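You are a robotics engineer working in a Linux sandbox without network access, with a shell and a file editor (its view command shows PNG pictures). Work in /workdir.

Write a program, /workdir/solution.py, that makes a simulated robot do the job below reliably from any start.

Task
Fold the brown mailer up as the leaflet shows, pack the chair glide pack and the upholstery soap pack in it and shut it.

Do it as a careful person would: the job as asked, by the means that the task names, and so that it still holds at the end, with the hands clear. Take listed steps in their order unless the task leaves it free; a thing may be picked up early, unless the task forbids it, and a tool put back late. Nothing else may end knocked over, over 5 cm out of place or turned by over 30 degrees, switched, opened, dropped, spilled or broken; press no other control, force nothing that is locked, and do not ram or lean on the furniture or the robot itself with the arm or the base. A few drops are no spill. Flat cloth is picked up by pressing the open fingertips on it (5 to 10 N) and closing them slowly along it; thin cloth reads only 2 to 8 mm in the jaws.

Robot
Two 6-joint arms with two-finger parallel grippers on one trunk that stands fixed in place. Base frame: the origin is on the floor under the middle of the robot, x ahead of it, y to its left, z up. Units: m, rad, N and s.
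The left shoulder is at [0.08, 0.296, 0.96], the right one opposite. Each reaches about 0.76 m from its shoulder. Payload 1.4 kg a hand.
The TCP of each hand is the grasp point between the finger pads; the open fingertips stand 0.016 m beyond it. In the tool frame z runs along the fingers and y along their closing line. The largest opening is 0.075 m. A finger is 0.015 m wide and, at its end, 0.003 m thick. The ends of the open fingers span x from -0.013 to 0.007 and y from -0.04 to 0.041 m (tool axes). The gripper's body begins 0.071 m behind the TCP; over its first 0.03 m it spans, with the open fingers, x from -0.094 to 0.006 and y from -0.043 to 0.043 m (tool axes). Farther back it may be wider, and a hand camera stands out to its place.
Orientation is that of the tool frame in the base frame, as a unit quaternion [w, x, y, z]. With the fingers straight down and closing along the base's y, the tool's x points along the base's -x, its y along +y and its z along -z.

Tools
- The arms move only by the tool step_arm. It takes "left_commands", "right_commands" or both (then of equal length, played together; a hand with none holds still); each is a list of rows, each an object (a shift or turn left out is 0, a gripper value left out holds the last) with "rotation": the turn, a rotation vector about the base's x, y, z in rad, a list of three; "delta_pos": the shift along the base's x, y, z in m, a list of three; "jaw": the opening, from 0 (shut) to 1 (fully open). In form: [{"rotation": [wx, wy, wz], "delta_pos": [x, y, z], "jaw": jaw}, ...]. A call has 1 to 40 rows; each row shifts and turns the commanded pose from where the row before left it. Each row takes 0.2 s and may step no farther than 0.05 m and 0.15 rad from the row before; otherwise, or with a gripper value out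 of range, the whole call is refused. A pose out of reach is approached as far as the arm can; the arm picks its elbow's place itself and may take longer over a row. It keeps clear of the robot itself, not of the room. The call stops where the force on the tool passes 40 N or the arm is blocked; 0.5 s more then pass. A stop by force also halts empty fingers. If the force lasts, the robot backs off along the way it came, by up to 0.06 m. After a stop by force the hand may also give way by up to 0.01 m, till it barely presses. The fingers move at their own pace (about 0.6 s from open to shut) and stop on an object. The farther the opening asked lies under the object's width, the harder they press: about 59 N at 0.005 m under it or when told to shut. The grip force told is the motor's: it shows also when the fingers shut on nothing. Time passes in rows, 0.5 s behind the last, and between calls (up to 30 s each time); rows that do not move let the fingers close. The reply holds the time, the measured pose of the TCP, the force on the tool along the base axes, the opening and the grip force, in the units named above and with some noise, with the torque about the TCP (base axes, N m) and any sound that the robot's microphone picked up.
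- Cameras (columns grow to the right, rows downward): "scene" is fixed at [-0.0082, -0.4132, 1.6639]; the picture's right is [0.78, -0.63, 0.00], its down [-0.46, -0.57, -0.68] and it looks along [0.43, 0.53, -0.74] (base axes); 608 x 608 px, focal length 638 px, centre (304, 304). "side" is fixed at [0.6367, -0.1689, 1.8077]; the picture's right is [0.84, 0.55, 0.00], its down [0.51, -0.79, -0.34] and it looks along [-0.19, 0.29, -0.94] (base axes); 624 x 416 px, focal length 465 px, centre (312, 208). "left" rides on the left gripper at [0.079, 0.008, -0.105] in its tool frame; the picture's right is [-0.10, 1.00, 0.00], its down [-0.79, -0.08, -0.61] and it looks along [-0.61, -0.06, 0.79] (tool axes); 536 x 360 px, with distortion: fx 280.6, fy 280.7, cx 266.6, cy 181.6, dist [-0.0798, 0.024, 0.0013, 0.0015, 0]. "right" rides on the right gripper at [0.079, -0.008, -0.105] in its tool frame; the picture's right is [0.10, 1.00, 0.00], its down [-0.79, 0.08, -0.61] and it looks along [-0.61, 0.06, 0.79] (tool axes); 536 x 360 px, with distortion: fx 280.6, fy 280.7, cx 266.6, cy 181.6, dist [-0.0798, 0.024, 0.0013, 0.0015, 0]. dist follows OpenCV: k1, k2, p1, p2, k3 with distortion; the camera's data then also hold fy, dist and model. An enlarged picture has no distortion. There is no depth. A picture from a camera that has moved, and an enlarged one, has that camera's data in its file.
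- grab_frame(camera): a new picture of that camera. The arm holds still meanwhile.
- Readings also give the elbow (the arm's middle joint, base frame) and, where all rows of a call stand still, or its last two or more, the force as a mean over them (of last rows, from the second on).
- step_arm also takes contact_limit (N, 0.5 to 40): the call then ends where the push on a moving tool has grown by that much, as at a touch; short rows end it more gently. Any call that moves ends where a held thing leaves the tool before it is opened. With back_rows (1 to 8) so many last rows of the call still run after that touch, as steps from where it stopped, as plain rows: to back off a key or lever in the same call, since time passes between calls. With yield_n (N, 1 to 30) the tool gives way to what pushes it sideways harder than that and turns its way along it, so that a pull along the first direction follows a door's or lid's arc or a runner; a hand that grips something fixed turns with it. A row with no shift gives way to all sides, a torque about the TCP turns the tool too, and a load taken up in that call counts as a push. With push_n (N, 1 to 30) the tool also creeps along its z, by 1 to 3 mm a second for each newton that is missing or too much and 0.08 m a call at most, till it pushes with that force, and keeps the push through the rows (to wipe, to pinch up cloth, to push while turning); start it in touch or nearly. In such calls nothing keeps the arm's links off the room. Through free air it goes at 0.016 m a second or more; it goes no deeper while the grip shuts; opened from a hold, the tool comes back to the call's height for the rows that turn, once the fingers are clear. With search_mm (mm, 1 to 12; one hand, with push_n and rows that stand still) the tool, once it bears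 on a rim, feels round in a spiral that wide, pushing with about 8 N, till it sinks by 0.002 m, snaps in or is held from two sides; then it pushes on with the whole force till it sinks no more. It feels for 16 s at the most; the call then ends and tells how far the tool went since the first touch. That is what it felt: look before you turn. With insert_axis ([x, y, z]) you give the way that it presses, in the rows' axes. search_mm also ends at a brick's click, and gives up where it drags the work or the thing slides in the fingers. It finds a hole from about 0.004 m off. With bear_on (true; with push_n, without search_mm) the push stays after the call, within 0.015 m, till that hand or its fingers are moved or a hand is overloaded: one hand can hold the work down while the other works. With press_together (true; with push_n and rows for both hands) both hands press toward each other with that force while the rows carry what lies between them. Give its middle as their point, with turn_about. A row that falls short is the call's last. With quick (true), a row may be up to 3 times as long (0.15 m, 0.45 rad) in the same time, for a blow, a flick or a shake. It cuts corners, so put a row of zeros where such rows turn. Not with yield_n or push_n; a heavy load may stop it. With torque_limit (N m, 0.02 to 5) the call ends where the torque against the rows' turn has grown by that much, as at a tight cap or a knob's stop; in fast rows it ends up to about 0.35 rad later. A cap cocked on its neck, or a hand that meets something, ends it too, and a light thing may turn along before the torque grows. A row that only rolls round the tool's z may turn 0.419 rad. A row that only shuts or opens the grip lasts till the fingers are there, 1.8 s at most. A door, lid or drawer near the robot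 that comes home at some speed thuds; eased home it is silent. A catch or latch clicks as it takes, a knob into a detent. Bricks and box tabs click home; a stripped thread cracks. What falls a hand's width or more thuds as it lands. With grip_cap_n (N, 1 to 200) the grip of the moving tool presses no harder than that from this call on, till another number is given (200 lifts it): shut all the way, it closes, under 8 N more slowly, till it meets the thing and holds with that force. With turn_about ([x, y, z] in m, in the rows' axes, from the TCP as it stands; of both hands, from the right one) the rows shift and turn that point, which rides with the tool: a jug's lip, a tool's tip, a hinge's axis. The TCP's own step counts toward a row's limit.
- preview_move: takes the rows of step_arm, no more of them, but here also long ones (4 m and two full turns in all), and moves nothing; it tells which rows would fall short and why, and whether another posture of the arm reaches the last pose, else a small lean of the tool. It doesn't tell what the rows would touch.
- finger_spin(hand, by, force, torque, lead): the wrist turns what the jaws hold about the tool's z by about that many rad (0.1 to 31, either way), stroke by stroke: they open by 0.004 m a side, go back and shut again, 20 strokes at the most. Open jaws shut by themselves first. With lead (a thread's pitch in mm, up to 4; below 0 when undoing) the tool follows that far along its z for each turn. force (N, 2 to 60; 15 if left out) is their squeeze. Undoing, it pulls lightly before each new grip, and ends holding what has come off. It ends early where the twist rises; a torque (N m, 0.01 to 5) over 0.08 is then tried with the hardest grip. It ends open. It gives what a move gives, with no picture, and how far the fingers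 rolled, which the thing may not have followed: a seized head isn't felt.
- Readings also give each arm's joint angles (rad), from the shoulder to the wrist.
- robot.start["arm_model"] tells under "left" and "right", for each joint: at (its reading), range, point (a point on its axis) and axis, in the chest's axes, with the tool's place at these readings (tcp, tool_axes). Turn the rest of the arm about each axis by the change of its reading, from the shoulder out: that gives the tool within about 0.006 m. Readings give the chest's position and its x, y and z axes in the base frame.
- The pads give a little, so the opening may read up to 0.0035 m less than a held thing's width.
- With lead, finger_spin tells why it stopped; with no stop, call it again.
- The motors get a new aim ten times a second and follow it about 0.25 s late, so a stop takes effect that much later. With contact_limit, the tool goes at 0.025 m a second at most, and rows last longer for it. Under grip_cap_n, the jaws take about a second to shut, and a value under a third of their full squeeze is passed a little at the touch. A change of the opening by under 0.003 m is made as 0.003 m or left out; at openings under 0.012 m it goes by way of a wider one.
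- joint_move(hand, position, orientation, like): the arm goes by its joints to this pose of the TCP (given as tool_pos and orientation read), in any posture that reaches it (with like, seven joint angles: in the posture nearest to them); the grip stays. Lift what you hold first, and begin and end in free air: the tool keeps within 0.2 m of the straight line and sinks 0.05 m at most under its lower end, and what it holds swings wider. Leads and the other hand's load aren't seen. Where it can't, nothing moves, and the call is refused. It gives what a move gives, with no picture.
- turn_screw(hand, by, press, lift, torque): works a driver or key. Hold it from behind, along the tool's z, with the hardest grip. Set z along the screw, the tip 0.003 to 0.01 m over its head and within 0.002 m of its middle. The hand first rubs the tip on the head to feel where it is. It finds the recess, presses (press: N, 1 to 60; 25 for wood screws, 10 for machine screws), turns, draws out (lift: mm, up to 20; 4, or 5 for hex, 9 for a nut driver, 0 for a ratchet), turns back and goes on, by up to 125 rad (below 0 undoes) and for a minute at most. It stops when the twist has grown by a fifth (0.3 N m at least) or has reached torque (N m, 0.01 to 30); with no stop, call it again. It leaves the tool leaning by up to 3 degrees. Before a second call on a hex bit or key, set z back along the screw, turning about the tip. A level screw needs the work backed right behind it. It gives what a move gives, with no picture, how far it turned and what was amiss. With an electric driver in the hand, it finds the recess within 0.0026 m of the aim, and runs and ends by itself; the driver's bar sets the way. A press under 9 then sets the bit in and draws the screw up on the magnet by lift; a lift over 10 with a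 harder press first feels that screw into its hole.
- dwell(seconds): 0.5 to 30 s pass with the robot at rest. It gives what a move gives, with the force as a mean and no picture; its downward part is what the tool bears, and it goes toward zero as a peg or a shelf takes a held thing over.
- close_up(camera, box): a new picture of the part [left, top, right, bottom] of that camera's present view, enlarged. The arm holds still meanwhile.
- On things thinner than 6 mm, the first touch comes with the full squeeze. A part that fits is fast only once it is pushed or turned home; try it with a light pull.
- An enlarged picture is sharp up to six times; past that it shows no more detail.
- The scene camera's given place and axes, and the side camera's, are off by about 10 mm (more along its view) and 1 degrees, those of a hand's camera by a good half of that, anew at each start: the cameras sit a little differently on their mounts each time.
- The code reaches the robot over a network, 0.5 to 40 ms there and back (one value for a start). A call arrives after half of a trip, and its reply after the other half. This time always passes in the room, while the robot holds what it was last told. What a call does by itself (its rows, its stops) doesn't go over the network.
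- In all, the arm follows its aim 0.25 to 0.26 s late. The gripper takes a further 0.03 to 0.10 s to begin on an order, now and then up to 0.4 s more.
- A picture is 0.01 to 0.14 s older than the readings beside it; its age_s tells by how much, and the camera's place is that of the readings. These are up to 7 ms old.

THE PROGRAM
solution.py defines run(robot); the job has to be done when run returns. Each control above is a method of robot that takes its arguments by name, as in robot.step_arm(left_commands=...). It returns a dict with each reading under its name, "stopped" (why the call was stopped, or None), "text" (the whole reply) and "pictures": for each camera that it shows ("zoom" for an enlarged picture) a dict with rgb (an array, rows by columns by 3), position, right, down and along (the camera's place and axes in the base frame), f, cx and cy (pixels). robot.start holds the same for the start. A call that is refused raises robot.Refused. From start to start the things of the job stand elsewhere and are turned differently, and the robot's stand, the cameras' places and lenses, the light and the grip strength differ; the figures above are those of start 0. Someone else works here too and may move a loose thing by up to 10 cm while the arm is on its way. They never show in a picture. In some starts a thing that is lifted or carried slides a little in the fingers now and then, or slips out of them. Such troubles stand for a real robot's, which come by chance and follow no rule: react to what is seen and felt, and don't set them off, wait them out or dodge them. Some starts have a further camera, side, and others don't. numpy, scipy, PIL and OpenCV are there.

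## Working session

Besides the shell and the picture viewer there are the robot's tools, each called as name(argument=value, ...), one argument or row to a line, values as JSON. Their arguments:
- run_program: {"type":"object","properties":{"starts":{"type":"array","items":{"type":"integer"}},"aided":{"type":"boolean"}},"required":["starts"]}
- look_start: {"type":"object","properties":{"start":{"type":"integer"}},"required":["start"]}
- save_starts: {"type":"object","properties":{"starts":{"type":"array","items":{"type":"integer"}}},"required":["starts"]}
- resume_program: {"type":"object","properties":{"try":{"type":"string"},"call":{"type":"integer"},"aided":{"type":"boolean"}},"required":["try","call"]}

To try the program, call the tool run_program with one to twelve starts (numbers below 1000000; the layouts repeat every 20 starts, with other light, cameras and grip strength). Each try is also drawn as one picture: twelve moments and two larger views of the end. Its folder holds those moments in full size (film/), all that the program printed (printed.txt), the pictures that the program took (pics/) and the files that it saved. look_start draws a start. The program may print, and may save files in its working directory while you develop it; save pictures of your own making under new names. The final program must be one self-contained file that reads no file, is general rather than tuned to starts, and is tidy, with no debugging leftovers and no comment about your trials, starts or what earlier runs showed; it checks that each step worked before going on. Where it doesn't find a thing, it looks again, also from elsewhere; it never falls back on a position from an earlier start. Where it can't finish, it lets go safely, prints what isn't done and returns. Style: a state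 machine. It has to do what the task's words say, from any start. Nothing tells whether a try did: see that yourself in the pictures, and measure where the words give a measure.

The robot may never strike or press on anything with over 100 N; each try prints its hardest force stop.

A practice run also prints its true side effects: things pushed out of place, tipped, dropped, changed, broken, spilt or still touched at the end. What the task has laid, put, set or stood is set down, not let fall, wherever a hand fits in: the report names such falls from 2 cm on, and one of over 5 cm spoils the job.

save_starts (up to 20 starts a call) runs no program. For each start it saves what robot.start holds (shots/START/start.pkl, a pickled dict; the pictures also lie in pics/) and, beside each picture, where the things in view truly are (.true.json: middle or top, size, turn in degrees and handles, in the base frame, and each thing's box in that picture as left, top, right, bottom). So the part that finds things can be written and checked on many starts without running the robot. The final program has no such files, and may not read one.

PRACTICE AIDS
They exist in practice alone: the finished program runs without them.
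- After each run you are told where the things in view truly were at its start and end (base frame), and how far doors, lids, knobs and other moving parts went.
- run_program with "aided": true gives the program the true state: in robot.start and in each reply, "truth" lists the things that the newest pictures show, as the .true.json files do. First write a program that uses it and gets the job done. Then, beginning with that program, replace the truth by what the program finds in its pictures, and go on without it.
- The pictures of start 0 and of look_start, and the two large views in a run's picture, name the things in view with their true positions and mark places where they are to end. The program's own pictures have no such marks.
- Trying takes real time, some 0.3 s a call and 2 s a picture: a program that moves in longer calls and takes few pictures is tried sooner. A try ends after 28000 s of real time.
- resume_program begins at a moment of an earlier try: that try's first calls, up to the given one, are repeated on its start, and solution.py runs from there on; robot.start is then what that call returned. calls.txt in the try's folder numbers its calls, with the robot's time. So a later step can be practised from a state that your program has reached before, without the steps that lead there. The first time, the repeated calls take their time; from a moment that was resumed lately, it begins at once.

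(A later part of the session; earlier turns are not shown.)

```bash
cd /workdir/dev; cat c6_hands.py; cat c3_box.py
```

```text
# ------------------------------------------------------------ hands and eyes

TABLE_GUESS = 0.74
CHEST_FRONT = 0.18
WORK_X = 0.425
FULL_GRIP = 200


def room_at(arm, tip, tool):
    """How much room a pose leaves to the joints' ends and to the robot's chest, in metres."""
    camera = tip + tool @ vec(0.08, 0, -0.12)
    return min(0.3 * joint_margin(arm.joints_for(tip, tool)), camera[0] - 0.02 - CHEST_FRONT)


def easiest(arm, options, poses):
    """The first option whose poses all leave enough room, or else the one that leaves most."""
    return max(options, key=lambda option: min(0.036, *(room_at(arm, *pose) for pose in poses(option))))


def leaning_home(arm, tip, lean):
    """Tool axes that lean toward the arm's own shoulder."""
    away = tip - arm_root(arm.hand)
    return rot_z(np.arctan2(away[1], away[0])) @ rot_y(-rad(lean)) @ DOWN


def calibrate(arms, sightings, blank):
    """Fit the arms' errors and the blank's pose to the sightings of it; give the blank."""
    def misfit(values, only=None):
        errors = {s: values[4 + 36 * n:40 + 36 * n] for n, s in enumerate(arms)}
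        misses = []
        for s, q, way, gravity, seen_axes, seen_place in sightings:
            if only not in (None, s):
                misses.append(np.full(6, np.nan))
                continue
            axes, place = arms[s].camera_at(q, way, errors[s], gravity)
            twist = turn_of(rot_z(values[3]) @ seen_axes @ axes.T)
            shift = values[:3] + rot_z(values[3]) @ seen_place - place + np.cross(twist, 0.15 * axes[:, 2])
            misses.append(np.r_[shift / 0.0005, twist / 0.002])
        return np.concatenate(misses + [(errors[s] - ERROR_MEAN) / ERROR_SPREAD for s in arms])

    values = np.concatenate([blank.centre, [blank.yaw]] + [arm.errors for arm in arms.values()])
    owners = [None] * 4 + [s for s in arms for _ in range(36)]
    for _ in range(2):
        miss = misfit(values)
        slopes = [misfit(values + 1e-6 * step, owner) - miss for step, owner in zip(np.eye(len(values)), owners)]
        values = values - np.linalg.lstsq(np.nan_to_num(slopes).T / 1e-6, miss, rcond=None)[0]
    if np.sqrt(np.mean(misfit(values)[:-72] ** 2)) > 2.5:
        raise Unfinished("the views of the blank do not agree")
    for n, arm in enumerate(arms.values()):
        arm.errors = values[4 + 36 * n:40 + 36 * n]
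    return Mailer(values[:3], rot_z(values[3]))


class Hands:
    """Moving, holding and looking: what all the steps of the job are made of."""

    def __init__(self, robot):
        self.robot = robot
        self.arms = {s: Arm(NAME[s], robot.start) for s in (LEFT, RIGHT)}
        self.box, self.mat = None, None
        self.holding = {}
        self.heard = ""

    # Moving

    def path(self, s):
        return Path(self.arms[s])

    def go(self, *paths, **options):
        reply = play(self.robot, self.arms.values(), *paths, **options)
        self.heard += str(reply.get("heard", ""))

    def fly(self, *paths, **options):
        """Move through free air, which also shows how the arms trail their commands."""
        before = [path.arm.q for path in paths]
        self.go(*(path.wait(2) for path in paths), **options)
        for path, q in zip(paths, before):
            path.arm.settle(q)

    def come_to(self, s, tip, tool, opening, distance):
        """Bring a hand to that distance short of a pose; give the path that goes on to it."""
        self.fly(self.path(s).grip(opening).swing(tip - distance * tool[:, 2], tool), grip_cap_n=FULL_GRIP)
        return self.path(s).line(tip - 0.015 * tool[:, 2], speed=0.08).line(tip, rows=4).wait(1)

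    def rest(self, *sides):
        """Take these hands up beside the mailer, from where their cameras see it."""
        paths = []
        for s in sides:
            tip = self.box.at(s * 195, -20, 135)
            tip[0] = max(tip[0], 0.33)
            tool = easiest(self.arms[s], [self.box.hand(s * 25, pitch) for pitch in (0, 10, 20, 30)],
                           lambda tool: [(tip, tool)])
            path = self.path(s)
            if np.linalg.norm(path.tip - tip) > 0.025 or np.linalg.norm(turn_of(path.tool @ tool.T)) > 0.25:
                paths.append(path.swing(tip, tool).grip(0, 2))
        if paths:
            self.fly(*paths)

    def backed_out(self, path, height):
        """Add a way back along the fingers, till the tips are that high over the table."""
        rise = self.box.centre[2] + height - path.tip[2]
        return path.line(path.tip - path.tool[:, 2] * np.clip(rise / -path.tool[2, 2], 0.02, 0.16), speed=0.1)

    # Holding the mailer

    def press(self, s, u, v, leans=tuple(product((20, 35), (0, 10, 20, 30)))):
        """Press the mailer's floor onto the mat with the shut fingertips."""
        tip = self.box.at(u, v, 3)
        tool = easiest(self.arms[s], [self.box.hand(s * roll, pitch) for roll, pitch in leans],
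                       lambda tool: [(tip, tool), (tip - 0.1 * tool[:, 2], tool)])
        self.go(self.come_to(s, tip, tool, 0, 0.1).line(force=-12 * EZ, rows=2).wait(1))
        self.holding[s] = "floor"

    def pinch(self, s, tip, tool, opening, distance, what, thinnest=0.001, thickest=0.005):
        """Take card between the fingers and check that it is there."""
        self.go(self.come_to(s, tip, tool, opening, distance).grip(0, 6))
        self.holding[s] = what
        if not thinnest < self.arms[s].width < thickest:
            raise Unfinished(f"the {NAME[s]} hand missed the {what}")

    def let_go(self, s):
        """Take a hand off what it holds, and back to its rest."""
        what = self.holding.pop(s, None)
        if what:
            path = self.path(s).line(force=np.zeros(3), rows=2).wait(1)
            if what == "wall's top":
                path.line(path.tip + 0.02 * EZ)
            elif what != "floor":
                self.go(path)
                path = self.path(s).grip(32, 4)
            self.go(self.backed_out(path, 0.105), may_lose=True)
        self.rest(s)

    # Looking

    def view(self, camera):
        picture = self.robot.grab_frame(camera=camera)["pictures"][camera]
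        solids = [part for arm in self.arms.values() for part in arm.solids(arm.hand != camera)]
        for arm in self.arms.values():
            if arm.hand == camera:
                return View(picture, arm.camera_at(arm.measured, arm.way), solids, 1 + np.linalg.norm(arm.force) / 4)
        return View(picture, camera_pose(picture), solids)

    def look(self, moved=(), fixed=()):
        """See where the mailer stands and how it is bent; moved: the creases that may have changed much."""
        self.rest(*(s for s in self.arms if s not in self.holding))
        views = [self.view(NAME[s]) for s in self.arms]
        self.box = self.measure(views, moved, fixed)

    def measure(self, views, moved, fixed):
        box = fit_mailer(self.box, views, moved, fixed)
        if box is None:
            raise Unfinished("the mailer was not seen where it should be")
        return box

    def standby(self, s):
        """The pose in which a hand is out of the other's way and overlooks the table."""
        return vec(0.3, 0.46 if s == LEFT else -0.27, 0.97), rot_z(s * 0.8) @ rot_y(-0.3) @ DOWN

    def stand_by(self, swivel=0.0):
        poses = {s: self.standby(s) for s in self.arms}
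        self.fly(*(self.path(s).travel(tip, rot_z(s * swivel) @ tool).grip(0) for s, (tip, tool) in poses.items()))

    def viewpoints(self, s, count):
        """Poses that show the flat blank to a hand's camera and differ as much as they can."""
        arm, random, found = self.arms[s], np.random.default_rng(count), []

        def shows_outline(axes, place):
            x, y, z = ((self.box.centre + OUTLINE @ self.box.axes.T / 1000 - place) @ axes).T
            seen = OUTLINE[(np.abs(x) < 0.85 * z) & (y > -0.55 * z) & (y < np.minimum(np.abs(x) - 0.2 * z, 0.2 * z))]
            return len(seen) > 140 and np.linalg.eigvalsh(np.cov(seen[:, :2].T))[0] > 55 ** 2

        for _ in range(20000):
            lean, heading = random.uniform(0, 0.85), random.uniform(-np.pi, np.pi)
            tool = turn(lean * vec(np.cos(heading), np.sin(heading), 0)) @ rot_z(random.uniform(-2.2, 2.7)) @ DOWN
            eye, gaze = tool @ vec(0.08, 0, -0.12), tool @ vec(-0.3, 0, 0.95)
            target = self.box.at(random.uniform(-70, 70), random.uniform(-20, 100), 0)
            tip = target + gaze * (random.uniform(0.06, 0.15) + eye[2]) / min(gaze[2], -0.1) - eye
            spots = np.array([tip, tip + eye, tip - tool @ (WRIST_TO_TCP + TIP)])
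            clear = (spots[:, 0].min() > 0.235 and spots[1, 2] > target[2] + 0.1 and gaze[2] < -0.6
                     and np.all(spots[:, :2].max(0) < self.box.centre[:2] + (0.17, 0.16)))
            q = inverse(arm.hand, tip - tool @ TIP, tool) if clear else None
            if joint_margin(q) > 0.15 and shows_outline(tool @ arm.mount[0], tip + eye):
                found.append((q, tip, tool))
                if len(found) == 15 * count:
                    break
        if not found:
            raise Unfinished(f"the {NAME[s]} hand cannot look at the mailer")
        joints = np.array([pose[0] for pose in found]) * (1, 1, 1, 1, 1, 0.6)
        chosen = [np.abs(joints - joints.mean(0)).sum(1).argmin()]
        while len(chosen) < count:
            chosen.append(np.min([np.linalg.norm(joints - joints[k], axis=1) for k in chosen], 0).argmax())
        tour = [chosen.pop(0)]
        while chosen:
            tour.append(chosen.pop(np.abs(joints[chosen] - joints[tour[-1]]).max(1).argmin()))
        return [found[k][1:] for k in tour]

    def sight_blank(self, count):
        """Calibrate both arms on the flat blank, with that many views each, and find it and the mat."""
        sightings, views = [], []
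        for s, arm in self.arms.items():
            for tip, tool in self.viewpoints(s, count):
                self.fly(self.path(s).grip(0).travel(tip, tool).wait(2))
                view = self.view(arm.hand)
                seen = blank_in_view(self.box, view)
                if seen is not None:
                    view.axes, view.place = seen.axes.T @ view.axes, seen.local(view.place) / 1000
                    sightings.append((s, arm.measured, arm.way, gravity_torques(arm.hand, arm.measured),
                                      view.axes, view.place))
                    views.append(view)
                    self.box = calibrate(self.arms, sightings, self.box)
            self.fly(self.path(s).travel(*self.standby(s)))
            if sum(sighting[0] == s for sighting in sightings) < 0.6 * count:
                raise Unfinished(f"the {arm.hand} hand's camera did not see the blank")
        for view in views:
            view.axes, view.place = self.box.axes @ view.axes, self.box.at(*view.place * 1000)
        self.mat = find_mat(views, self.box)


# ----------------------------------------------------------------- mailer
# The blank is laid out in millimetres: u to the right, v toward the lid.

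THICK = 3.0
EAR = [(90.3, 59.5), (137.7, 59.5), (141.9, 63.5), (141.9, 101.2), (116.9, 115.2), (90.3, 117)]
WING = [(82.5 + 53.2 * t, 122 + 46.6 * t * t) for t in np.linspace(0, 1, 7)] + [(135.7, 204), (82.5, 222.8)]
TUCK = [(77.2, 229.5)] + [(57.2 + 20 * np.cos(a), 266 + 20 * np.sin(a)) for a in np.linspace(0, HALF_PI, 5)]
SLOTS = [[(u + a, v + b) for a, b in ((-2.2, -11.7), (-2.2, 11.7), (2.2, 11.7), (2.2, -11.7))]
         for u in (-86.3, 86.3) for v in (-29.7, 29.7)]
FRONT = [(0, -108), (5.5, -109.5), (9.5, -113.5), (11, -119), (90.3, -119), (90.3, -56.5)]


def mirrored(half):
    return half + [(-u, v) for u, v in half[::-1] if u]


def make_panels():
    """For each panel: its parent, a point on its crease, the way away from the crease, its outline."""
    panels = {
        "base": (None, (0, 0), (0, 1), mirrored([(93.3, -56.5), (93.3, 56.5)])),
        "front": ("base", (0, -56.5), (0, -1), mirrored(FRONT)),
        "back": ("base", (0, 56.5), (0, 1), mirrored([(90.3, 56.5), (90.3, 119.4)])),
        "lid": ("back", (0, 119.4), (0, 1), mirrored([(82.5, 119.4), (82.5, 229.5)])),
        "tuck": ("lid", (0, 229.5), (0, 1), mirrored(TUCK))}
    for side, s in (("right", 1), ("left", -1)):
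        for name, parent, crease, outline in (
                ("front ear", "front", 90.3, [(u, -v) for u, v in EAR[::-1]]),
                ("back ear", "back", 90.3, EAR),
                ("wing", "lid", 82.5, WING),
                ("outer", "base", 93.3, [(93.3, -57.8), (156.3, -57.8), (156.3, 57.8), (93.3, 57.8)]),
                ("top", side + " outer", 156.3, [(156.3, -53.9), (163.2, -53.6), (163.2, 53.6), (156.3, 53.9)]),
                ("inner", side + " top", 163.2, [(163.2, -53.6), (223, -50.6), (223, 50.6), (163.2, 53.6)])):
            panels[f"{side} {name}"] = parent, (s * crease, 0), (s, 0), [(s * u, v) for u, v in outline[::s]]
    return {name: (parent, vec(*point, THICK / 2), vec(*away, 0), np.array(outline))
            for name, (parent, point, away, outline) in panels.items()}


PANELS = make_panels()
CREASES = [name for name in PANELS if name != "base"]


def panel_frame(name, angles):
    """The turn and shift that take the flat blank's points to where this panel stands."""
    parent, point, away, _ = PANELS[name]
    if parent is None:
        return np.eye(3), np.zeros(3)
    axes, shift = panel_frame(parent, angles)
    fold = turn(np.cross(away, EZ) * rad(angles[name]))
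    return axes @ fold, shift + axes @ (point - fold @ point)


class Mailer:
    """Where the mailer's floor lies, and by how many degrees each crease is bent."""

    def __init__(self, centre, axes, angles=None):
        self.centre, self.axes = centre, axes
        self.angles = {**dict.fromkeys(CREASES, 0.0), **(angles or {})}

    @property
    def yaw(self):
        return np.arctan2(self.axes[1, 0], self.axes[0, 0])

    def bent(self, angles):
        return Mailer(self.centre, self.axes, {**self.angles, **angles})

    def moved(self, shift, rotation=(0, 0, 0)):
        return Mailer(self.centre + shift, turn(rotation) @ self.axes, self.angles)

    def toward(self, other, part):
        return self.moved(part * (other.centre - self.centre), part * turn_of(other.axes @ self.axes.T))

    def at(self, u, v, z):
        return self.centre + self.axes @ vec(u, v, z) / 1000

    def way(self, u, v, z):
        return self.axes @ vec(u, v, z)

    def local(self, points):
        return (points - self.centre) @ self.axes * 1000

    def frame(self, name):
        """The panel's axes, and the place of the flat blank's origin in the panel's plane."""
        axes, shift = panel_frame(name, self.angles)
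        return self.axes @ axes, self.at(*shift)

    def on(self, name, u, v, z=THICK / 2):
        axes, origin = self.frame(name)
        return origin + axes @ vec(u, v, z) / 1000

    def polygons(self):
        frames = [(self.frame(name), PANELS[name][3]) for name in PANELS]
        return [origin + (outline @ axes[:, :2].T + axes[:, 2] * THICK / 2) / 1000
                for (axes, origin), outline in frames]

    def walls_toward(self, eye):
        """The panels that stand between an eye and the inside of the folded mailer."""
        sides = [np.prod((np.array([eye, self.at(0, 0, 15)]) - origin) @ axes[:, 2])
                 for axes, origin in map(self.frame, PANELS)]
        return [polygon for polygon, side in zip(self.polygons(), sides) if side < 0]

    def hand(self, roll, pitch, spin=0.0):
        """Tool axes: leant to the right by roll and to the front by pitch, and spun round the fingers."""
        return self.axes @ rot_y(rad(roll)) @ rot_x(rad(pitch)) @ rot_z(rad(spin) + HALF_PI) @ DOWN

    def flap(self, s):
        """How far the inner wall of this side is bent against the outer one."""
        return self.angles[NAME[s] + " top"] + self.angles[NAME[s] + " inner"]
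```

```bash
cd /workdir/dev; cat c2_arm.py; cat d_dev.py; cat x1.py; cat build.py; cat c8_run.py c_head.py
```

```text
# ------------------------------------------------------------------- arms

ROW_TIME = 0.2
STIFFNESS = vec(80, 80, 80, 10, 10, 10)
FARTHEST_AIM = 0.08    # with its aim farther beyond the hand, the robot takes the arm for blocked
TIP = vec(-0.002, 0, 0.016)


def block(xs, ys, zs):
    return np.array([(x, y, z) for x in xs for y in ys for z in zs], float)


# The shape of the hand in tool axes, and the thickness of the arm.
FINGER = [np.vstack([block((-0.008, 0.005), (0, 0.002), [0.016]), block((-0.036, 0.007), (0, 0.008), [-0.013])]),
          np.vstack([block((-0.036, 0.007), (0, 0.008), [-0.013]), block((-0.085, 0.008), (0, 0.022), [-0.055])])]
PALM = block((-0.09, 0.008), (-0.062, 0.062), (-0.056, -0.075))
WRIST = [block((-0.094, 0.008), (-0.06, 0.06), (-0.07, -0.125)), block((-0.08, -0.005), (-0.04, 0.04), (-0.12, -0.21)),
         block((0, 0.1), (-0.02, 0.02), (-0.09, -0.145))]
BALL = block(*[(-0.035, 0.035)] * 3)

# What sets the true hand apart from its reading, and how large each part may be.
ERROR_SPREAD = np.concatenate([
    [0.012] * 3, [0.015] * 3,                    # shift and turn of the arm's foot
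    [0.012, 0.015, 0.015, 0.04, 0.04, 0.015],    # joint offsets
    [0, 0.001, 0.002, 0.01, 0.01, 0],            # sag per N m
    [0.001] * 6,                                 # backlash
    [0.006] * 6,                                 # scale of the joint readings
    [0.005] * 3, [0.01] * 3]) + 1e-6             # shift and turn of the hand camera
ERROR_MEAN = np.zeros(36)
ERROR_MEAN[18:24] = -0.0015

# How far each joint stays behind its aim: friction, friction per N m, droop per N m, and offset.
LAG_MEAN = np.array([[5.8, 1.5, 0, 0.5], [7, 1.55, 0.5, -7], [9, 1.1, -1, 1],
                     [10, 7, -4, 2.5], [10.7, 15, -7.5, 1.8], [10.6, 10, 0, 0]]) / 1000
LAG_SPREAD = np.array([[1, 0, 0, 1], [1.5, 0.2, 0.4, 3], [1.5, 0.2, 0.5, 3],
                       [1.5, 3, 2, 2], [1.5, 3, 2, 1], [1, 0, 0, 2]]) / 1000
LAG_SCATTER = vec(2.5, 3.6, 5, 4.5, 2.5, 3.2) / 1000


class Unfinished(Exception):
    """A step that cannot be done or did not work."""


class Stopped(Unfinished):
    """A motion that the robot broke off."""


class Arm:
    """One arm: its calibration, its friction and the pose that it was last told."""

    def __init__(self, hand, reply):
        self.hand = hand
        self.errors = ERROR_MEAN.copy()
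        self.lag = LAG_MEAN.copy()
        self.lag_doubt = np.array([np.diag(row ** 2) for row in LAG_SPREAD])
        self.read(reply)
        self.q = self.measured.copy()
        self.way = np.zeros(6)
        self.aim = self.q
        self.astray = False
        self.force = np.zeros(3)
        self.jaw = min(1.0, self.width / 0.075)
        self.told = self.reading
        picture = reply["pictures"][hand]
        axes, place = camera_pose(picture)
        self.mount = self.told[1].T @ axes, self.told[1].T @ (place - self.told[0])

    def read(self, reply):
        self.measured = vec(*reply[self.hand + "_joint angles"])[[0, 1, 3, 4, 5, 6]]
        self.width = reply[self.hand + "_gripper_width"]
        self.reading = vec(*reply[self.hand + "_tool_pos"]), from_quaternion(reply[self.hand + "_orientation"])

    def pose_at(self, q, way=0.0, errors=None, gravity=None):
        """The true pose of the tool at these joint readings."""
        e = self.errors if errors is None else errors
        gravity = gravity_torques(self.hand, q) if gravity is None else gravity
        true_q = q + e[6:12] + e[12:18] * gravity + e[18:24] * way + e[24:30] * (q - Q_MIDDLE)
        p, tool = chain(self.hand, true_q)[2:]
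        root, lean = arm_root(self.hand), turn(e[3:6])
        return root + e[:3] + lean @ (p - root), lean @ tool

    def camera_at(self, q, way=0.0, errors=None, gravity=None):
        e = self.errors if errors is None else errors
        p, tool = self.pose_at(q, way, e, gravity)
        return tool @ turn(e[33:36]) @ self.mount[0], p + tool @ (self.mount[1] + e[30:33])

    def tip(self, planned=False):
        """Where the middle between the fingertips is, and the tool's axes."""
        p, tool = self.pose_at(self.q) if planned else self.pose_at(self.measured, self.way)
        return p + tool @ TIP, tool

    def solids(self, with_arm):
        """Clouds of points, each round a convex part of the hand or the arm."""
        p, tool = self.pose_at(self.measured, self.way)
        clouds = [(part + (0, self.width / 2, 0)) * (1, s, 1) for part in FINGER for s in (1, -1)]
        clouds = [p + part @ tool.T for part in clouds + [PALM] + (WRIST if with_arm else [])]
        if with_arm:
            joints = chain(self.hand, self.measured)[0]
            clouds += [np.linspace(a + BALL, b + BALL, 6).reshape(-1, 3) for a, b in zip(joints[1:4], joints[2:5])]
        return clouds

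    def joints_for(self, tip, tool):
        """The joint readings that put the fingertips there, or None."""
        p = tip - tool @ TIP
        aim_p, aim_tool = p, tool
        q = inverse(self.hand, p, tool)
        if q is None:
            aim_p = p + 0.03 * unit(arm_root(self.hand) - p)
        for _ in range(4):
            q = inverse(self.hand, aim_p, aim_tool)
            if q is None:
                return None
            got_p, got_tool = self.pose_at(q)
            aim_p, aim_tool = aim_p + p - got_p, tool @ got_tool.T @ aim_tool
        return q

    def lag_terms(self, torque=0.0):
        gravity = gravity_torques(self.hand, self.q)
        return np.column_stack([self.way, self.way * np.abs(torque - gravity), gravity, np.ones(6)])

    def settle(self, before):
        """Learn from a motion through free air that began at these joint angles."""
        if self.astray or np.abs(self.q - self.measured).max() > 0.03:
            self.told = chain(self.hand, self.aim - self.q + self.measured)[2:]
            self.astray = False
            return
        for j, terms in enumerate(self.lag_terms()):
            if abs(self.way[j]) == 1 and abs(self.q[j] - before[j]) > 0.015:
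                miss = self.aim[j] - self.measured[j] - terms @ self.lag[j]
                spread = self.lag_doubt[j] @ terms
                variance = terms @ spread + LAG_SCATTER[j] ** 2
                if miss * miss < 12 * variance:
                    self.lag[j] += spread * miss / variance
                    self.lag_doubt[j] -= np.outer(spread, spread) / variance

    def give_in(self):
        """Take the place where the arm has come to rest as its plan."""
        self.q, self.force = self.measured.copy(), np.zeros(3)

    def advance(self, q, jaw, force):
        """The pose to tell the arm so that its joints go on to q and it pushes with that force."""
        self.way = np.clip(self.way + (q - self.q) / 0.0015, -1, 1)
        self.q, self.jaw, self.force = q, jaw, force
        points, axes, p, tool = chain(self.hand, q)
        levers = np.cross(axes, p + tool @ TIP - points)
        torque = levers @ force
        torque *= FARTHEST_AIM / max(np.linalg.norm(torque / STIFFNESS @ levers), FARTHEST_AIM)
        aim = q + (self.lag_terms(torque) * self.lag).sum(1) + torque / STIFFNESS
        aim = np.clip(aim, Q_LOW + 0.012, Q_HIGH - 0.012)
        self.aim = aim
        return *chain(self.hand, aim)[2:], jaw


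class Path:
    """A motion of one arm, laid out as joint angles for every row."""

    def __init__(self, arm):
        self.arm = arm
        self.rows = []
        self.q, self.jaw, self.force = arm.q, arm.jaw, arm.force
        self.tip, self.tool = arm.tip(planned=True)

    def add(self, q, force=None):
        self.q = q
        self.force = self.force if force is None else force
        self.rows.append((q, self.jaw, self.force))

    def line(self, tip=None, tool=None, speed=0.06, force=None, rows=None):
        tip = self.tip if tip is None else tip
        tool = self.tool if tool is None else tool
        start_force = self.force
        force = start_force if force is None else np.asarray(force, float)
        rotation = turn_of(tool @ self.tool.T)
        length = max(np.linalg.norm(tip - self.tip), 0.15 * np.linalg.norm(rotation))
        count = rows or max(1, int(np.ceil(length / (speed * ROW_TIME))))
        for f in parts(count):
            q = self.arm.joints_for(self.tip + f * (tip - self.tip), turn(f * rotation) @ self.tool)
            if joint_margin(q) < -0.02:
                raise Unfinished(f"a place is out of the {self.arm.hand} hand's reach: {tip} {q}")
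            self.add(q, start_force + f * (force - start_force))
        self.tip, self.tool = tip, tool
        return self

    def reachable_part(self, tip):
        """Go toward a place as far as the arm reaches."""
        for point in np.linspace(self.tip, tip, 8)[1:]:
            if joint_margin(self.arm.joints_for(point, self.tool)) < -0.02:
                break
            self.line(point, rows=1)
        return self

    def swing(self, tip, tool, speed=0.6):
        """Go to a pose by the joints."""
        q = self.arm.joints_for(tip, tool)
        if joint_margin(q) < -0.02:
            raise Unfinished(f"a place is out of the {self.arm.hand} hand's reach: {tip} {q}")
        start = self.q
        count = int(np.abs((q - start) * [1.5, 1.5, 1.3, 1, 1, 0.7]).max() / (speed * ROW_TIME)) + 2
        for f in parts(count):
            self.add(start + (q - start) * (0.6 * f + 0.4 * f * f * (3 - 2 * f)))
        self.tip, self.tool = tip, tool
        return self

    def swivel(self, point, rotation, rows):
        """Turn the hand about a point."""
        tip, tool = self.tip, self.tool
        for f in parts(rows):
            self.line(point + turn(f * rotation) @ (tip - point), turn(f * rotation) @ tool)
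        return self

    def travel(self, tip, tool, speed=0.6):
        """Turn as in a swing, but keep the fingertips at least as high as on the straight way."""
        start, first = self.tip, len(self.rows)
        self.swing(tip, tool, speed)
        count = len(self.rows) - first
        for k in range(count - 1):
            q, jaw, force = self.rows[first + k]
            p, axes = self.arm.pose_at(q)
            f = (k + 1) / count
            straight = self.arm.joints_for(start + (tip - start) * (0.6 * f + 0.4 * f * f * (3 - 2 * f)), axes)
            if joint_margin(straight) > 0:
                self.rows[first + k] = straight, jaw, force
        return self

    def grip(self, millimetres, rows=0):
        self.jaw = min(1.0, millimetres / 75)
        return self.wait(rows)

    def wait(self, rows):
        for _ in range(rows):
            self.add(self.q)
        return self


def rows_between(start, goals):
    """Command rows for one or both hands that lead from the start poses through the goals."""
    commands = {hand + "_commands": [] for hand in start}
    reached, poses = [], dict(start)
    for k, goal in enumerate(goals):
        steps = {hand: (p - poses[hand][0], turn_of(tool @ poses[hand][1].T)) for hand, (p, tool, _) in goal.items()}
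        cuts = 1 + int(max(max(np.linalg.norm(d) / 0.049, np.linalg.norm(w) / 0.148) for d, w in steps.values()))
        if len(reached) + cuts > 40:
            break
        for hand, (shift, rotation) in steps.items():
            row = {"delta_pos": (shift / cuts).tolist(), "rotation": (rotation / cuts).tolist(),
                   "jaw": float(goal[hand][2])}
            commands[hand + "_commands"] += [row] * cuts
            poses[hand] = goal[hand][:2]
        reached += [k] * cuts
    return commands, reached, poses


def play(robot, arms, *paths, may_lose=False, **options):
    """Run the paths of one or both arms together."""
    count = max(len(path.rows) for path in paths)
    for path in paths:
        path.wait(count - len(path.rows))
    goals = [{path.arm.hand: path.arm.advance(*path.rows[k]) for path in paths} for k in range(count)]
    while goals:
        commands, reached, poses = rows_between({path.arm.hand: path.arm.told for path in paths}, goals)
        reply = robot.step_arm(**commands, **options)
        for arm in arms:
            arm.read(reply)
        done = reached[-1] + 1
        for path in paths:
            path.arm.astray |= any(key.startswith(path.arm.hand + " hand out of reach") for key in reply)
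            path.arm.told = path.arm.reading if reply["stopped"] else poses[path.arm.hand]
        if reply["stopped"]:
            row = re.search(r"row (\d+)", reply["stopped"])
            if not (may_lose and row and "left the tool" in reply["stopped"]):
                for path in paths:
                    path.arm.give_in()
                raise Stopped("a motion was stopped: " + reply["stopped"])
            done = reached[min(int(row.group(1)), len(reached)) - 1]
        goals = goals[done:]
    return reply


# ---- development wrapper
import pickle,base64,zlib,time,traceback
np.set_printoptions(precision=3,suppress=True,linewidth=200)
nums=lambda v:'('+','.join(f'{a:.0f}' for a in v)+')'
TRUE={n:'brown mailer '+{'front':'front wall','back':'back wall','tuck':'tuck flap'}.get(n,n.replace('outer','outer wall').replace('inner','inner wall').replace(' top',' wall top').replace('wing','lid wing')) for n in CREASES}
SH={n:''.join(w[0] for w in n.split()) if ' ' in n else n[0].upper() for n in CREASES}
class Spy:
    def __init__(s,robot): s.r=robot;s.Refused=robot.Refused;s.start=robot.start;s.calls=0;s.job=None;s.time=0
    def __getattr__(s,n):
        def f(**k):
            r=getattr(s.r,n)(**k);s.calls+=1;s.time=r.get('time_s',s.time)
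            if s.job is not None:
                for t in r.get('truth',[]): s.job.T[t['name']]=t;s.job.fresh[t['name']]=s.calls
                if n=='grab_frame': s.job.pics.append(r['pictures'][k['camera']])
            if r.get('heard'): print('  heard',r['heard'])
            for key in r:
                if 'out of reach' in key: print('  !',key[:5],r[key][:90])
            if r.get('stopped'): print('  stop',r['stopped'][:90])
            return r
        return f
def felt(a):
    pts,ax,p,T=chain(a.hand,a.measured);J=np.cross(ax,p+T@TIP-pts);w=1/(LAG_SCATTER*STIFFNESS)
    return a.force+np.linalg.lstsq(J*w[:,None],STIFFNESS*(a.q-a.measured)*w,rcond=None)[0]
class Halt(BaseException): pass
class Dev(Job):
    G=None;n=0;state=''
    def __init__(s,robot): super().__init__(robot);s.T={};s.fresh={};s.pics=[]
    def enter(s,state,index):
        if index>=STOP: raise Halt
        s.state=state.name;r=s.robot;s.pics=[];d={k:v for k,v in s.__dict__.items() if k!='robot'};d['index']=index;d['calls']=r.calls+1
        d['arms']={k:a.__dict__ for k,a in s.arms.items()};d['packs']=[p.__dict__ for p in s.packs];d['box']=s.box and s.box.__dict__
        if not DRY and r.calls>getattr(s,'calls0',0): r.dwell(seconds=.5);pickle.dump(d,open(f'{r.calls}.state','wb'))
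        print(f'[{index}] {state.name} call {r.calls} t{r.time:.0f}')
    def truth(s,since):
        "true box in my frame, and the angles seen lately"
        if s.G is None or s.fresh.get('brown mailer',-1)<since: return None,{}
        m=s.T['brown mailer'];R,t=s.G;A={n:s.T[k]['now'] for n,k in TRUE.items() if k in s.T and s.fresh.get(k,-1)>=since}
        return Mailer(vec(*(R@vec(*m['centre'])+t)[:2],s.box.centre[2]),R@rot_z(rad(m['yaw']))),A
    def sight_blank(s,count):
        super().sight_blank(count)
        if 'brown mailer' in s.T:
            m=s.T['brown mailer'];R=rot_z(s.box.yaw-rad(m['yaw']));s.G=R,s.box.centre-R@vec(*m['centre'][:2],.74)
            print('  gauge',nums((s.box.centre-vec(*m['centre'][:2],.74))*1e3),round(np.degrees(wrap(s.box.yaw-rad(m['yaw']))),1),'mat',s.mat)
    def view(s,camera):
        v=super().view(camera);v.raw=(s.pics[-1],(v.axes,v.place),[p for a in s.arms.values() for p in a.solids(a.hand!=camera)],v.unsteady)
        if s.state.startswith(('find','calib')): s.keep(dict(raw=[v.raw],box=s.box and s.box.__dict__,T=s.T,cam=camera),'cal')
        if s.state.startswith('pack'): s.keep(dict(raw=[v.raw],box=s.box.__dict__,T=s.T,G=s.G,state=s.state),'pk')
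        return v
    def keep(s,d,kind):
        if not DRY: s.n+=1;open(f'{s.n:03d}.{kind}','wb').write(zlib.compress(pickle.dumps(d),1))
    def measure(s,views,moved,fixed):
        since=s.robot.calls-1;exp=s.box
        if CHEAT and 'side' in s.cams: s.robot.grab_frame(camera='side')
        true,A=s.truth(since);s.keep(dict(raw=[v.raw for v in views],box=exp.__dict__,moved=moved,fixed=fixed,true=true and true.__dict__,A=A,state=s.state,holding=dict(s.holding)),'look')
        got=fit_mailer(exp,views,moved,fixed);o=f'  look{s.n} '
        dev=lambda a,b:nums(b.local(a.centre)[:2])+f'y{np.degrees(wrap(a.yaw-b.yaw)):.1f}'
        if got is None: o+='LOST '
        else: o+='%d/%d '%edge_support(got,views)+'moved'+dev(got,exp)+' '+' '.join(f'{SH[n]}={got.angles[n]:.0f}' for n in CREASES if n in moved or abs(got.angles[n]-exp.angles[n])>4)
        if true is not None:
            g=got or exp;o+=' | err'+dev(g,true)+(f" tilt{s.T['brown mailer']['tilt']}" if s.T['brown mailer']['tilt'] else '')+' '+' '.join(f'{SH[n]}:{a:.0f}' for n,a in A.items() if n in moved or abs(a-g.angles[n])>5)
            if CHEAT:
                if got is None or np.linalg.norm(g.centre-true.centre)>.004 or abs(wrap(g.yaw-true.yaw))>.035: g=true.bent(g.angles);o+=' CHEAT'
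                got=g.bent({n:a for n,a in A.items() if n not in fixed})
        print(o)
        if got is None: raise Unfinished('the mailer was not seen where it should be')
        return got
    def grasp_for(s,pack,least):
        g=super().grasp_for(pack,least);t=s.T.get(pack.name);o=''
        if t and s.G: o='err'+nums(1e3*pack.axes.T@(pack.centre-s.G[0]@vec(*t['centre'])-s.G[1]))+' y%.0f'%np.degrees(wrap(2*(np.arctan2(pack.axes[1,0],pack.axes[0,0])-rad(t['yaw'])-np.arctan2(s.G[0][1,0],s.G[0][0,0])))/2)
        print('  pack',pack.centre[:2],round(np.degrees(np.arctan2(pack.axes[1,0],pack.axes[0,0]))),'fit%.2f'%pack.fit,g and g[2],o);return g
    def lies_inside(s,pack,*a):
        ok=super().lies_inside(pack,*a);t=s.T.get(pack.name);o=''
        if t and s.G: o=' true'+nums(s.box.local(s.G[0]@vec(*t['centre'])+s.G[1]))+' y%.0f'%((t['yaw']-np.degrees(s.box.yaw))%180)
        print('  inside',ok,'fit%.2f'%pack.fit,nums(s.box.local(pack.centre)),'y%.0f'%(np.degrees(np.arctan2(pack.axes[1,0],pack.axes[0,0])-s.box.yaw)%180),o);return ok
    def pinch(s,side,*a,**k):
        try: super().pinch(side,*a,**k)
        finally: r=s.arms[side];print('  pinch',round(r.width*1e3,1),nums(s.box.local(r.tip()[0])-s.box.local(a[0])))
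    def go(s,*paths,**k):
        super().go(*paths,**k)
        if LOUD and any(w in s.state for w in LOUD):
            _,A=s.truth(-1);old=s.__dict__.setdefault('old',{});o=[f'{SH[n]}={a:.0f}' for n,a in A.items() if abs(a-old.get(n,0))>=2];old.update({n:a for n,a in A.items() if abs(a-old.get(n,0))>=2})
            print('   ',*[f"{p.arm.hand[0]}{nums(s.box.local(p.arm.tip()[0]))} d{nums(s.box.axes.T@(p.arm.tip()[0]-p.tip)*1e3)} f{nums(s.box.axes.T@felt(p.arm))} w{p.arm.width*1e3:.0f}" for p in paths],*o)
    def recover(s):
        if not RECOVER:
            if 'side' in s.cams: s.robot.grab_frame(camera='side')
            raise Halt
        super().recover()
def run(robot):
    spy=Spy(robot);index=0
    if BLOB:
        d=pickle.loads(zlib.decompress(base64.b64decode(BLOB)));job=Dev.__new__(Dev);index=job.index0=d.pop('index');spy.calls=job.calls0=d.pop('calls');job.__dict__.update(d);job.robot=spy
        def mk(c,v): o=c.__new__(c);o.__dict__.update(v);return o
        job.arms={k:mk(Arm,v) for k,v in d['arms'].items()};job.packs=[mk(Pack,{'taken_at':None,**v}) for v in d['packs']];job.box=d['box'] and mk(Mailer,d['box'])
    else: job=Dev(spy);job.cams=list(robot.start['pictures']);job.T={t['name']:t for t in robot.start.get('truth',[])}
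    spy.job=job;t0=time.time()
    if 'experiment' in globals(): return experiment(job)
    try: print('RESULT',work(job,make_states(job),index))
    except Halt: print('HALT')
    except Exception: print(traceback.format_exc()[-900:])
    if job.G: print('end',*[f'{SH[n]}:{a:.0f}' for n,a in job.truth(-1)[1].items() if n in('lid','tuck','left wing','right wing')])
    print(f'calls {spy.calls} t{spy.time:.0f} real {time.time()-t0:.0f}')
def experiment(job):
    st=make_states(job)[job.index0];job.state=st.name;go=Job.go
    s=LEFT if 'left' in st.name else RIGHT;N=NAME[s]
    def loud(*paths,**k):
        rows=[p.rows for p in paths];n=max(map(len,rows));step=5 if 'raise' in st.name and n>30 and paths[0].arm is job.arms[s] and any(np.any(r[2]) for r in rows[0]) else n
        for i in range(0,n,step):
            for p,r in zip(paths,rows): p.rows=r[i:i+step]
            go(job,*paths,**k)
            job.robot.grab_frame(camera='scene' if 'raise' in st.name else NAME[-s])
            A=job.truth(job.robot.calls)[1];a=job.arms[s];T=job.T
            print(nums(job.box.local(a.tip()[0])),'d',nums(job.box.axes.T@(a.tip()[0]-a.tip(True)[0])*1e3),'f',(job.box.axes.T@felt(a)).round(1),'w%.0f'%(a.width*1e3),*[f'{SH[n]}={A[n]:.0f}' for n in(N+' outer',N+' top',N+' inner','front','back') if n in A],T['brown mailer']['tilt'])
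    job.go=loud
    st.act()
import sys,base64,zlib,glob,os
"build.py final | build.py [state=glob] [CHEAT=1] [STOP=n] [LOUD=a,b] [RECOVER=1]"
d='/workdir/dev/'
s=''.join(open(d+f).read() for f in('c1_kin.py','c0_cam.py','c2_arm.py','c3_box.py','c4_see.py','c5_pack.py','c6_hands.py','c7_job.py'))
if sys.argv[1:]==['final']: s=open(d+'c_head.py').read()+s.replace('        job.enter(state, index)\n','').replace(': {tip} {q}','').replace('states, index=0):','states):').replace('    names = [state.name for state in states]','    names, index = [state.name for state in states], 0')+open(d+'c8_run.py').read()
else:
    o=dict(a.split('=') for a in sys.argv[1:]);s+=open(d+'d_dev.py').read()
    blob=base64.b64encode(zlib.compress(open(glob.glob('/workdir/runs/'+o['state'])[0],'rb').read())) if 'state' in o else None
    s+=f"DRY=False;CHEAT={o.get('CHEAT',0)};STOP={o.get('STOP',99)};RECOVER={o.get('RECOVER',0)};LOUD={[w for w in o.get('LOUD','').split(',') if w]}\nBLOB={blob!r}\n"
if 'X' in locals().get('o',{}): s+=open(d+o['X']).read()
open('/workdir/solution.py','w').write(s);compile(s,'s','exec')


def run(robot):
    job = Job(robot)
    undone = work(job, make_states(job))
    if undone:
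        attempt(job, "let go", job.withdraw)
        print("Not done: " + "; ".join(undone))
    else:
        print("The mailer is folded, packed and shut.")
"""Fold the brown mailer, pack the two packs in it and shut it.

The job is a state machine (make_states and work, at the end of this file). Each state is one fold or one pack,
and it is over only when the hand cameras, the jaws or the click of the tabs show that it has worked.
The flat blank, whose shape is known, first serves as the target on which both arms and their cameras are
calibrated. The arms are soft, so every motion is laid out in joint angles together with the force that it exerts.
"""
```

```bash
cd /workdir/runs; for f in $(ls -d 0[5-9]*/ ); do awk -v f=$f '/^\[/{st=$0} /look/ && (st ~ /raise the (left|right) flap/){ if ($0 ~ /(lt|rt)[:=]/) print f, substr(st,1,4), $0}' $f/printed.txt; done | cut -c1-150 | tail -60
```

```text
065_start3/ [3]    look27 442/467 moved(-1,-0)y0.1 rt=51 | err(-1,-0)y0.1 rt:50 ri:5
065_start3/ [4]    look28 421/452 moved(1,1)y0.0 lt=54 | err(1,1)y0.1 ri:5 lt:38 li:21
066_start10/ [3]    look25 480/514 moved(0,-1)y0.1 rt=54 | err(0,-1)y0.1 rt:7 ri:52
066_start10/ [5]    look28 448/490 moved(0,1)y0.1 lt=64 | err(1,-0)y0.7 rt:7 ri:51 lt:52 li:10
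083_start10/ [3]    look25 434/456 moved(-0,-1)y0.0 rt=66 ri=-4 | err(-0,-1)y0.0 rt:61 ri:3
083_start10/ [5]    look28 473/528 moved(0,1)y-0.0 ri=-10 lt=67 li=-7 | err(1,-0)y0.5 rt:59 ri:3 lt:53 li:11
085_start25/ [3]    look29 455/474 moved(-1,1)y0.2 rt=62 ri=-9 | err(-0,1)y0.0 rt:56 ri:1
085_start25/ [5]    look32 455/471 moved(-1,0)y-0.1 lt=21 | err(0,-1)y-0.7 rt:54 ri:1 lt:19 li:7
085_start25/ [5]    look33 433/463 moved(-2,1)y-0.1 lt=60 | err(1,0)y-0.8 rt:54 ri:1 lt:54 li:8
088_start28/ [3]    look28 464/486 moved(-0,0)y0.0 rt=-1 | err(0,1)y-0.1 rt:-1
088_start28/ [3]    look29 464/483 moved(-0,-0)y-0.1 rt=0 | err(0,0)y-0.2 rt:-0
088_start28/ [3]    look30 453/470 moved(-1,-0)y0.1 rt=61 ri=-8 | err(-1,0)y-0.0 rt:56 ri:1
088_start28/ [5]    look33 448/462 moved(-1,1)y-0.0 lt=20 | err(0,1)y0.3 rt:55 ri:1 lt:19
088_start28/ [5]    look34 447/463 moved(-2,1)y-0.0 lt=49 li=5 | err(-0,1)y0.3 rt:55 ri:1 lt:50
088_start30/ [3]    look28 528/559 moved(-0,0)y-0.0 rt=63 ri=-6 | err(-0,-1)y0.0 rt:60 ri:1
088_start30/ [5]    look31 519/563 moved(-1,1)y-0.0 lt=56 li=7 | err(0,-2)y-0.6 rt:59 ri:1 lt:30 li:37
095_start21/ [3]    look29 525/562 moved(-1,1)y-0.0 rt=63 ri=-6 | err(-1,0)y-0.0 rt:57 ri:4
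095_start21/ [5]    look31 510/546 moved(0,0)y0.0 lt=44 li=15 | err(-0,-0)y0.3 rt:56 ri:4 lt:18 li:45
095_start23/ [3]    look29 472/491 moved(-0,-0)y0.2 rt=60 ri=-4 | err(-1,0)y0.1 rt:58 ri:3
095_start23/ [5]    look31 461/480 moved(0,0)y0.1 lt=16 | err(-1,1)y0.3 ri:2 lt:18
095_start23/ [5]    look32 445/470 moved(0,-0)y-0.1 lt=53 | err(-1,1)y0.3 ri:2 lt:52 li:1
095_start29/ [3]    look28 514/548 moved(-1,-0)y-0.0 rt=56 | err(-1,-2)y0.2 rt:60
095_start29/ [5]    look31 493/530 moved(1,0)y-0.0 lt=64 | err(0,-0)y0.6 lt:18 li:56
095_start34/ [3]    look29 446/463 moved(0,0)y0.1 rt=70 | err(0,-1)y0.1 rt:65 ri:4
095_start34/ [5]    look32 423/440 moved(0,0)y0.0 lt=0 | err(0,-0)y0.4 lt:-0
095_start34/ [5]    look33 400/430 moved(1,0)y-0.0 lt=64 li=-5 | err(1,-1)y0.4 lt:59 li:4
095_start37/ [3]    look29 474/499 moved(-0,0)y-0.0 rt=75 | err(-1,-1)y0.0 rt:65
095_start37/ [5]    look32 442/470 moved(1,0)y0.1 rt=66 ri=7 lt=64 | err(-0,-2)y-0.6 lt:16 li:54
095_start50/ [3]    look28 491/519 moved(-0,0)y0.1 rt=69 ri=5 | err(-0,-2)y0.1 rt:64
095_start50/ [5]    look31 444/483 moved(0,-0)y0.0 lt=60 li=4 | err(1,-2)y-0.7 rt:63 ri:8 lt:15 li:55
```

```bash
cd /workdir/runs; tail -22 095_start23/printed.txt | cut -c1-200; echo; tail -25 095_start34/printed.txt | cut -c1-200; ls 095_start23 | head -80 | tr '\n' ' '; ls 095_start23/film
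```

```text
  look81 LOST  | err(-18,13)y3.5 tilt9 rw:90 rt:93 ri:86 lw:89
the mailer was not seen where it should be
  look82 LOST  | err(-11,8)y3.5 tilt9 rw:90 rt:93 ri:86 lw:89
the mailer was not seen where it should be
recover: the mailer was lost from sight
  look83 LOST  | err(-10,12)y4.6 tilt9 rw:90 rt:93 ri:86 lw:89
the mailer was not seen where it should be
  look84 LOST  | err(-18,13)y3.5 tilt9 rw:90 rt:93 ri:86 lw:89
the mailer was not seen where it should be
  look85 LOST  | err(-8,7)y4.6 tilt9 rw:90 rt:93 ri:86 lw:89
the mailer was not seen where it should be
recover: the mailer was lost from sight
  look86 LOST  | err(-11,8)y3.5 tilt9 rw:90 rt:93 ri:86 lw:89
the mailer was not seen where it should be
  look87 LOST  | err(-19,10)y4.6 tilt9 rw:90 rt:93 ri:86 lw:89
the mailer was not seen where it should be
  look88 LOST  | err(-10,12)y4.6 tilt9 rw:90 rt:93 ri:86 lw:89
the mailer was not seen where it should be
recover: the mailer was lost from sight
RESULT ['shut the lid']
end L:92 T:88 rw:90 lw:89
calls 456 t1413 real 1587

  pinch 2.0 (1,1,-0)
  look67 259/311 moved(-5,0)y0.0 T=56 | err(-3,-3)y0.5 tilt1 lw:83
[21] fold the right wing call 335 t1046
  look68 271/331 moved(-1,0)y0.9 rw=94 | err(-2,-3)y0.4 tilt1 rw:90 lw:83
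[22] shut the lid call 343 t1080
  look69 529/646 moved(1,2)y-0.8  | err(-1,-0)y0.6 
  stop stopped in row 4 (left hand): the held thing left the tool; the commanded pose is now the 
  look70 LOST  | err(-14,-59)y-91.4 tilt46 L:18 T:5
shut the lid: the mailer was not seen where it should be
  look71 LOST  | err(-17,-34)y-64.6 L:27 T:23 rw:90 lw:88
the mailer was not seen where it should be
a place is out of the right hand's reach: [0.636 0.137 0.876] None
a place is out of the right hand's reach: [0.635 0.188 0.876] None
recover: the mailer was lost from sight
a place is out of the right hand's reach: [0.635 0.191 0.876] None
a place is out of the right hand's reach: [0.635 0.191 0.876] None
a place is out of the right hand's reach: [0.635 0.191 0.876] None
recover: the mailer was lost from sight
a place is out of the right hand's reach: [0.635 0.195 0.876] None
a place is out of the right hand's reach: [0.635 0.188 0.876] None
a place is out of the right hand's reach: [0.635 0.191 0.876] None
recover: the mailer was lost from sight
RESULT ['shut the lid']
end L:27 T:23 rw:90 lw:88
calls 426 t1273 real 1482
001.cal 002.cal 003.cal 004.cal 005.cal 006.cal 007.cal 008.look 009.look 010.cal 011.cal 012.cal 013.cal 014.cal 015.cal 016.cal 017.cal 018.cal 019.cal 020.cal 021.cal 022.cal 023.cal 024.cal 025.cal 026.cal 027.cal 028.look 029.look 030.look 031.look 032.look 033.look 034.look 035.look 036.look 037.look 038.look 039.look 040.look 041.look 042.look 043.look 044.look 045.look 046.pk 047.pk 048.look 049.pk 050.pk 051.pk 052.pk 053.pk 054.pk 055.look 056.pk 057.pk 058.pk 059.pk 060.pk 061.pk 062.look 063.pk 064.pk 065.pk 066.pk 067.pk 068.pk 069.pk 070.pk 071.look 072.look 073.look 074.look 075.look 076.look 077.look 078.look 079.look 080.look 00_0s.png
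01_50s.png
02_85s.png
03_125s.png
04_189s.png
05_275s.png
06_472s.png
07_665s.png
08_872s.png
09_1036s.png
10_1222s.png
11_1413s.png
```

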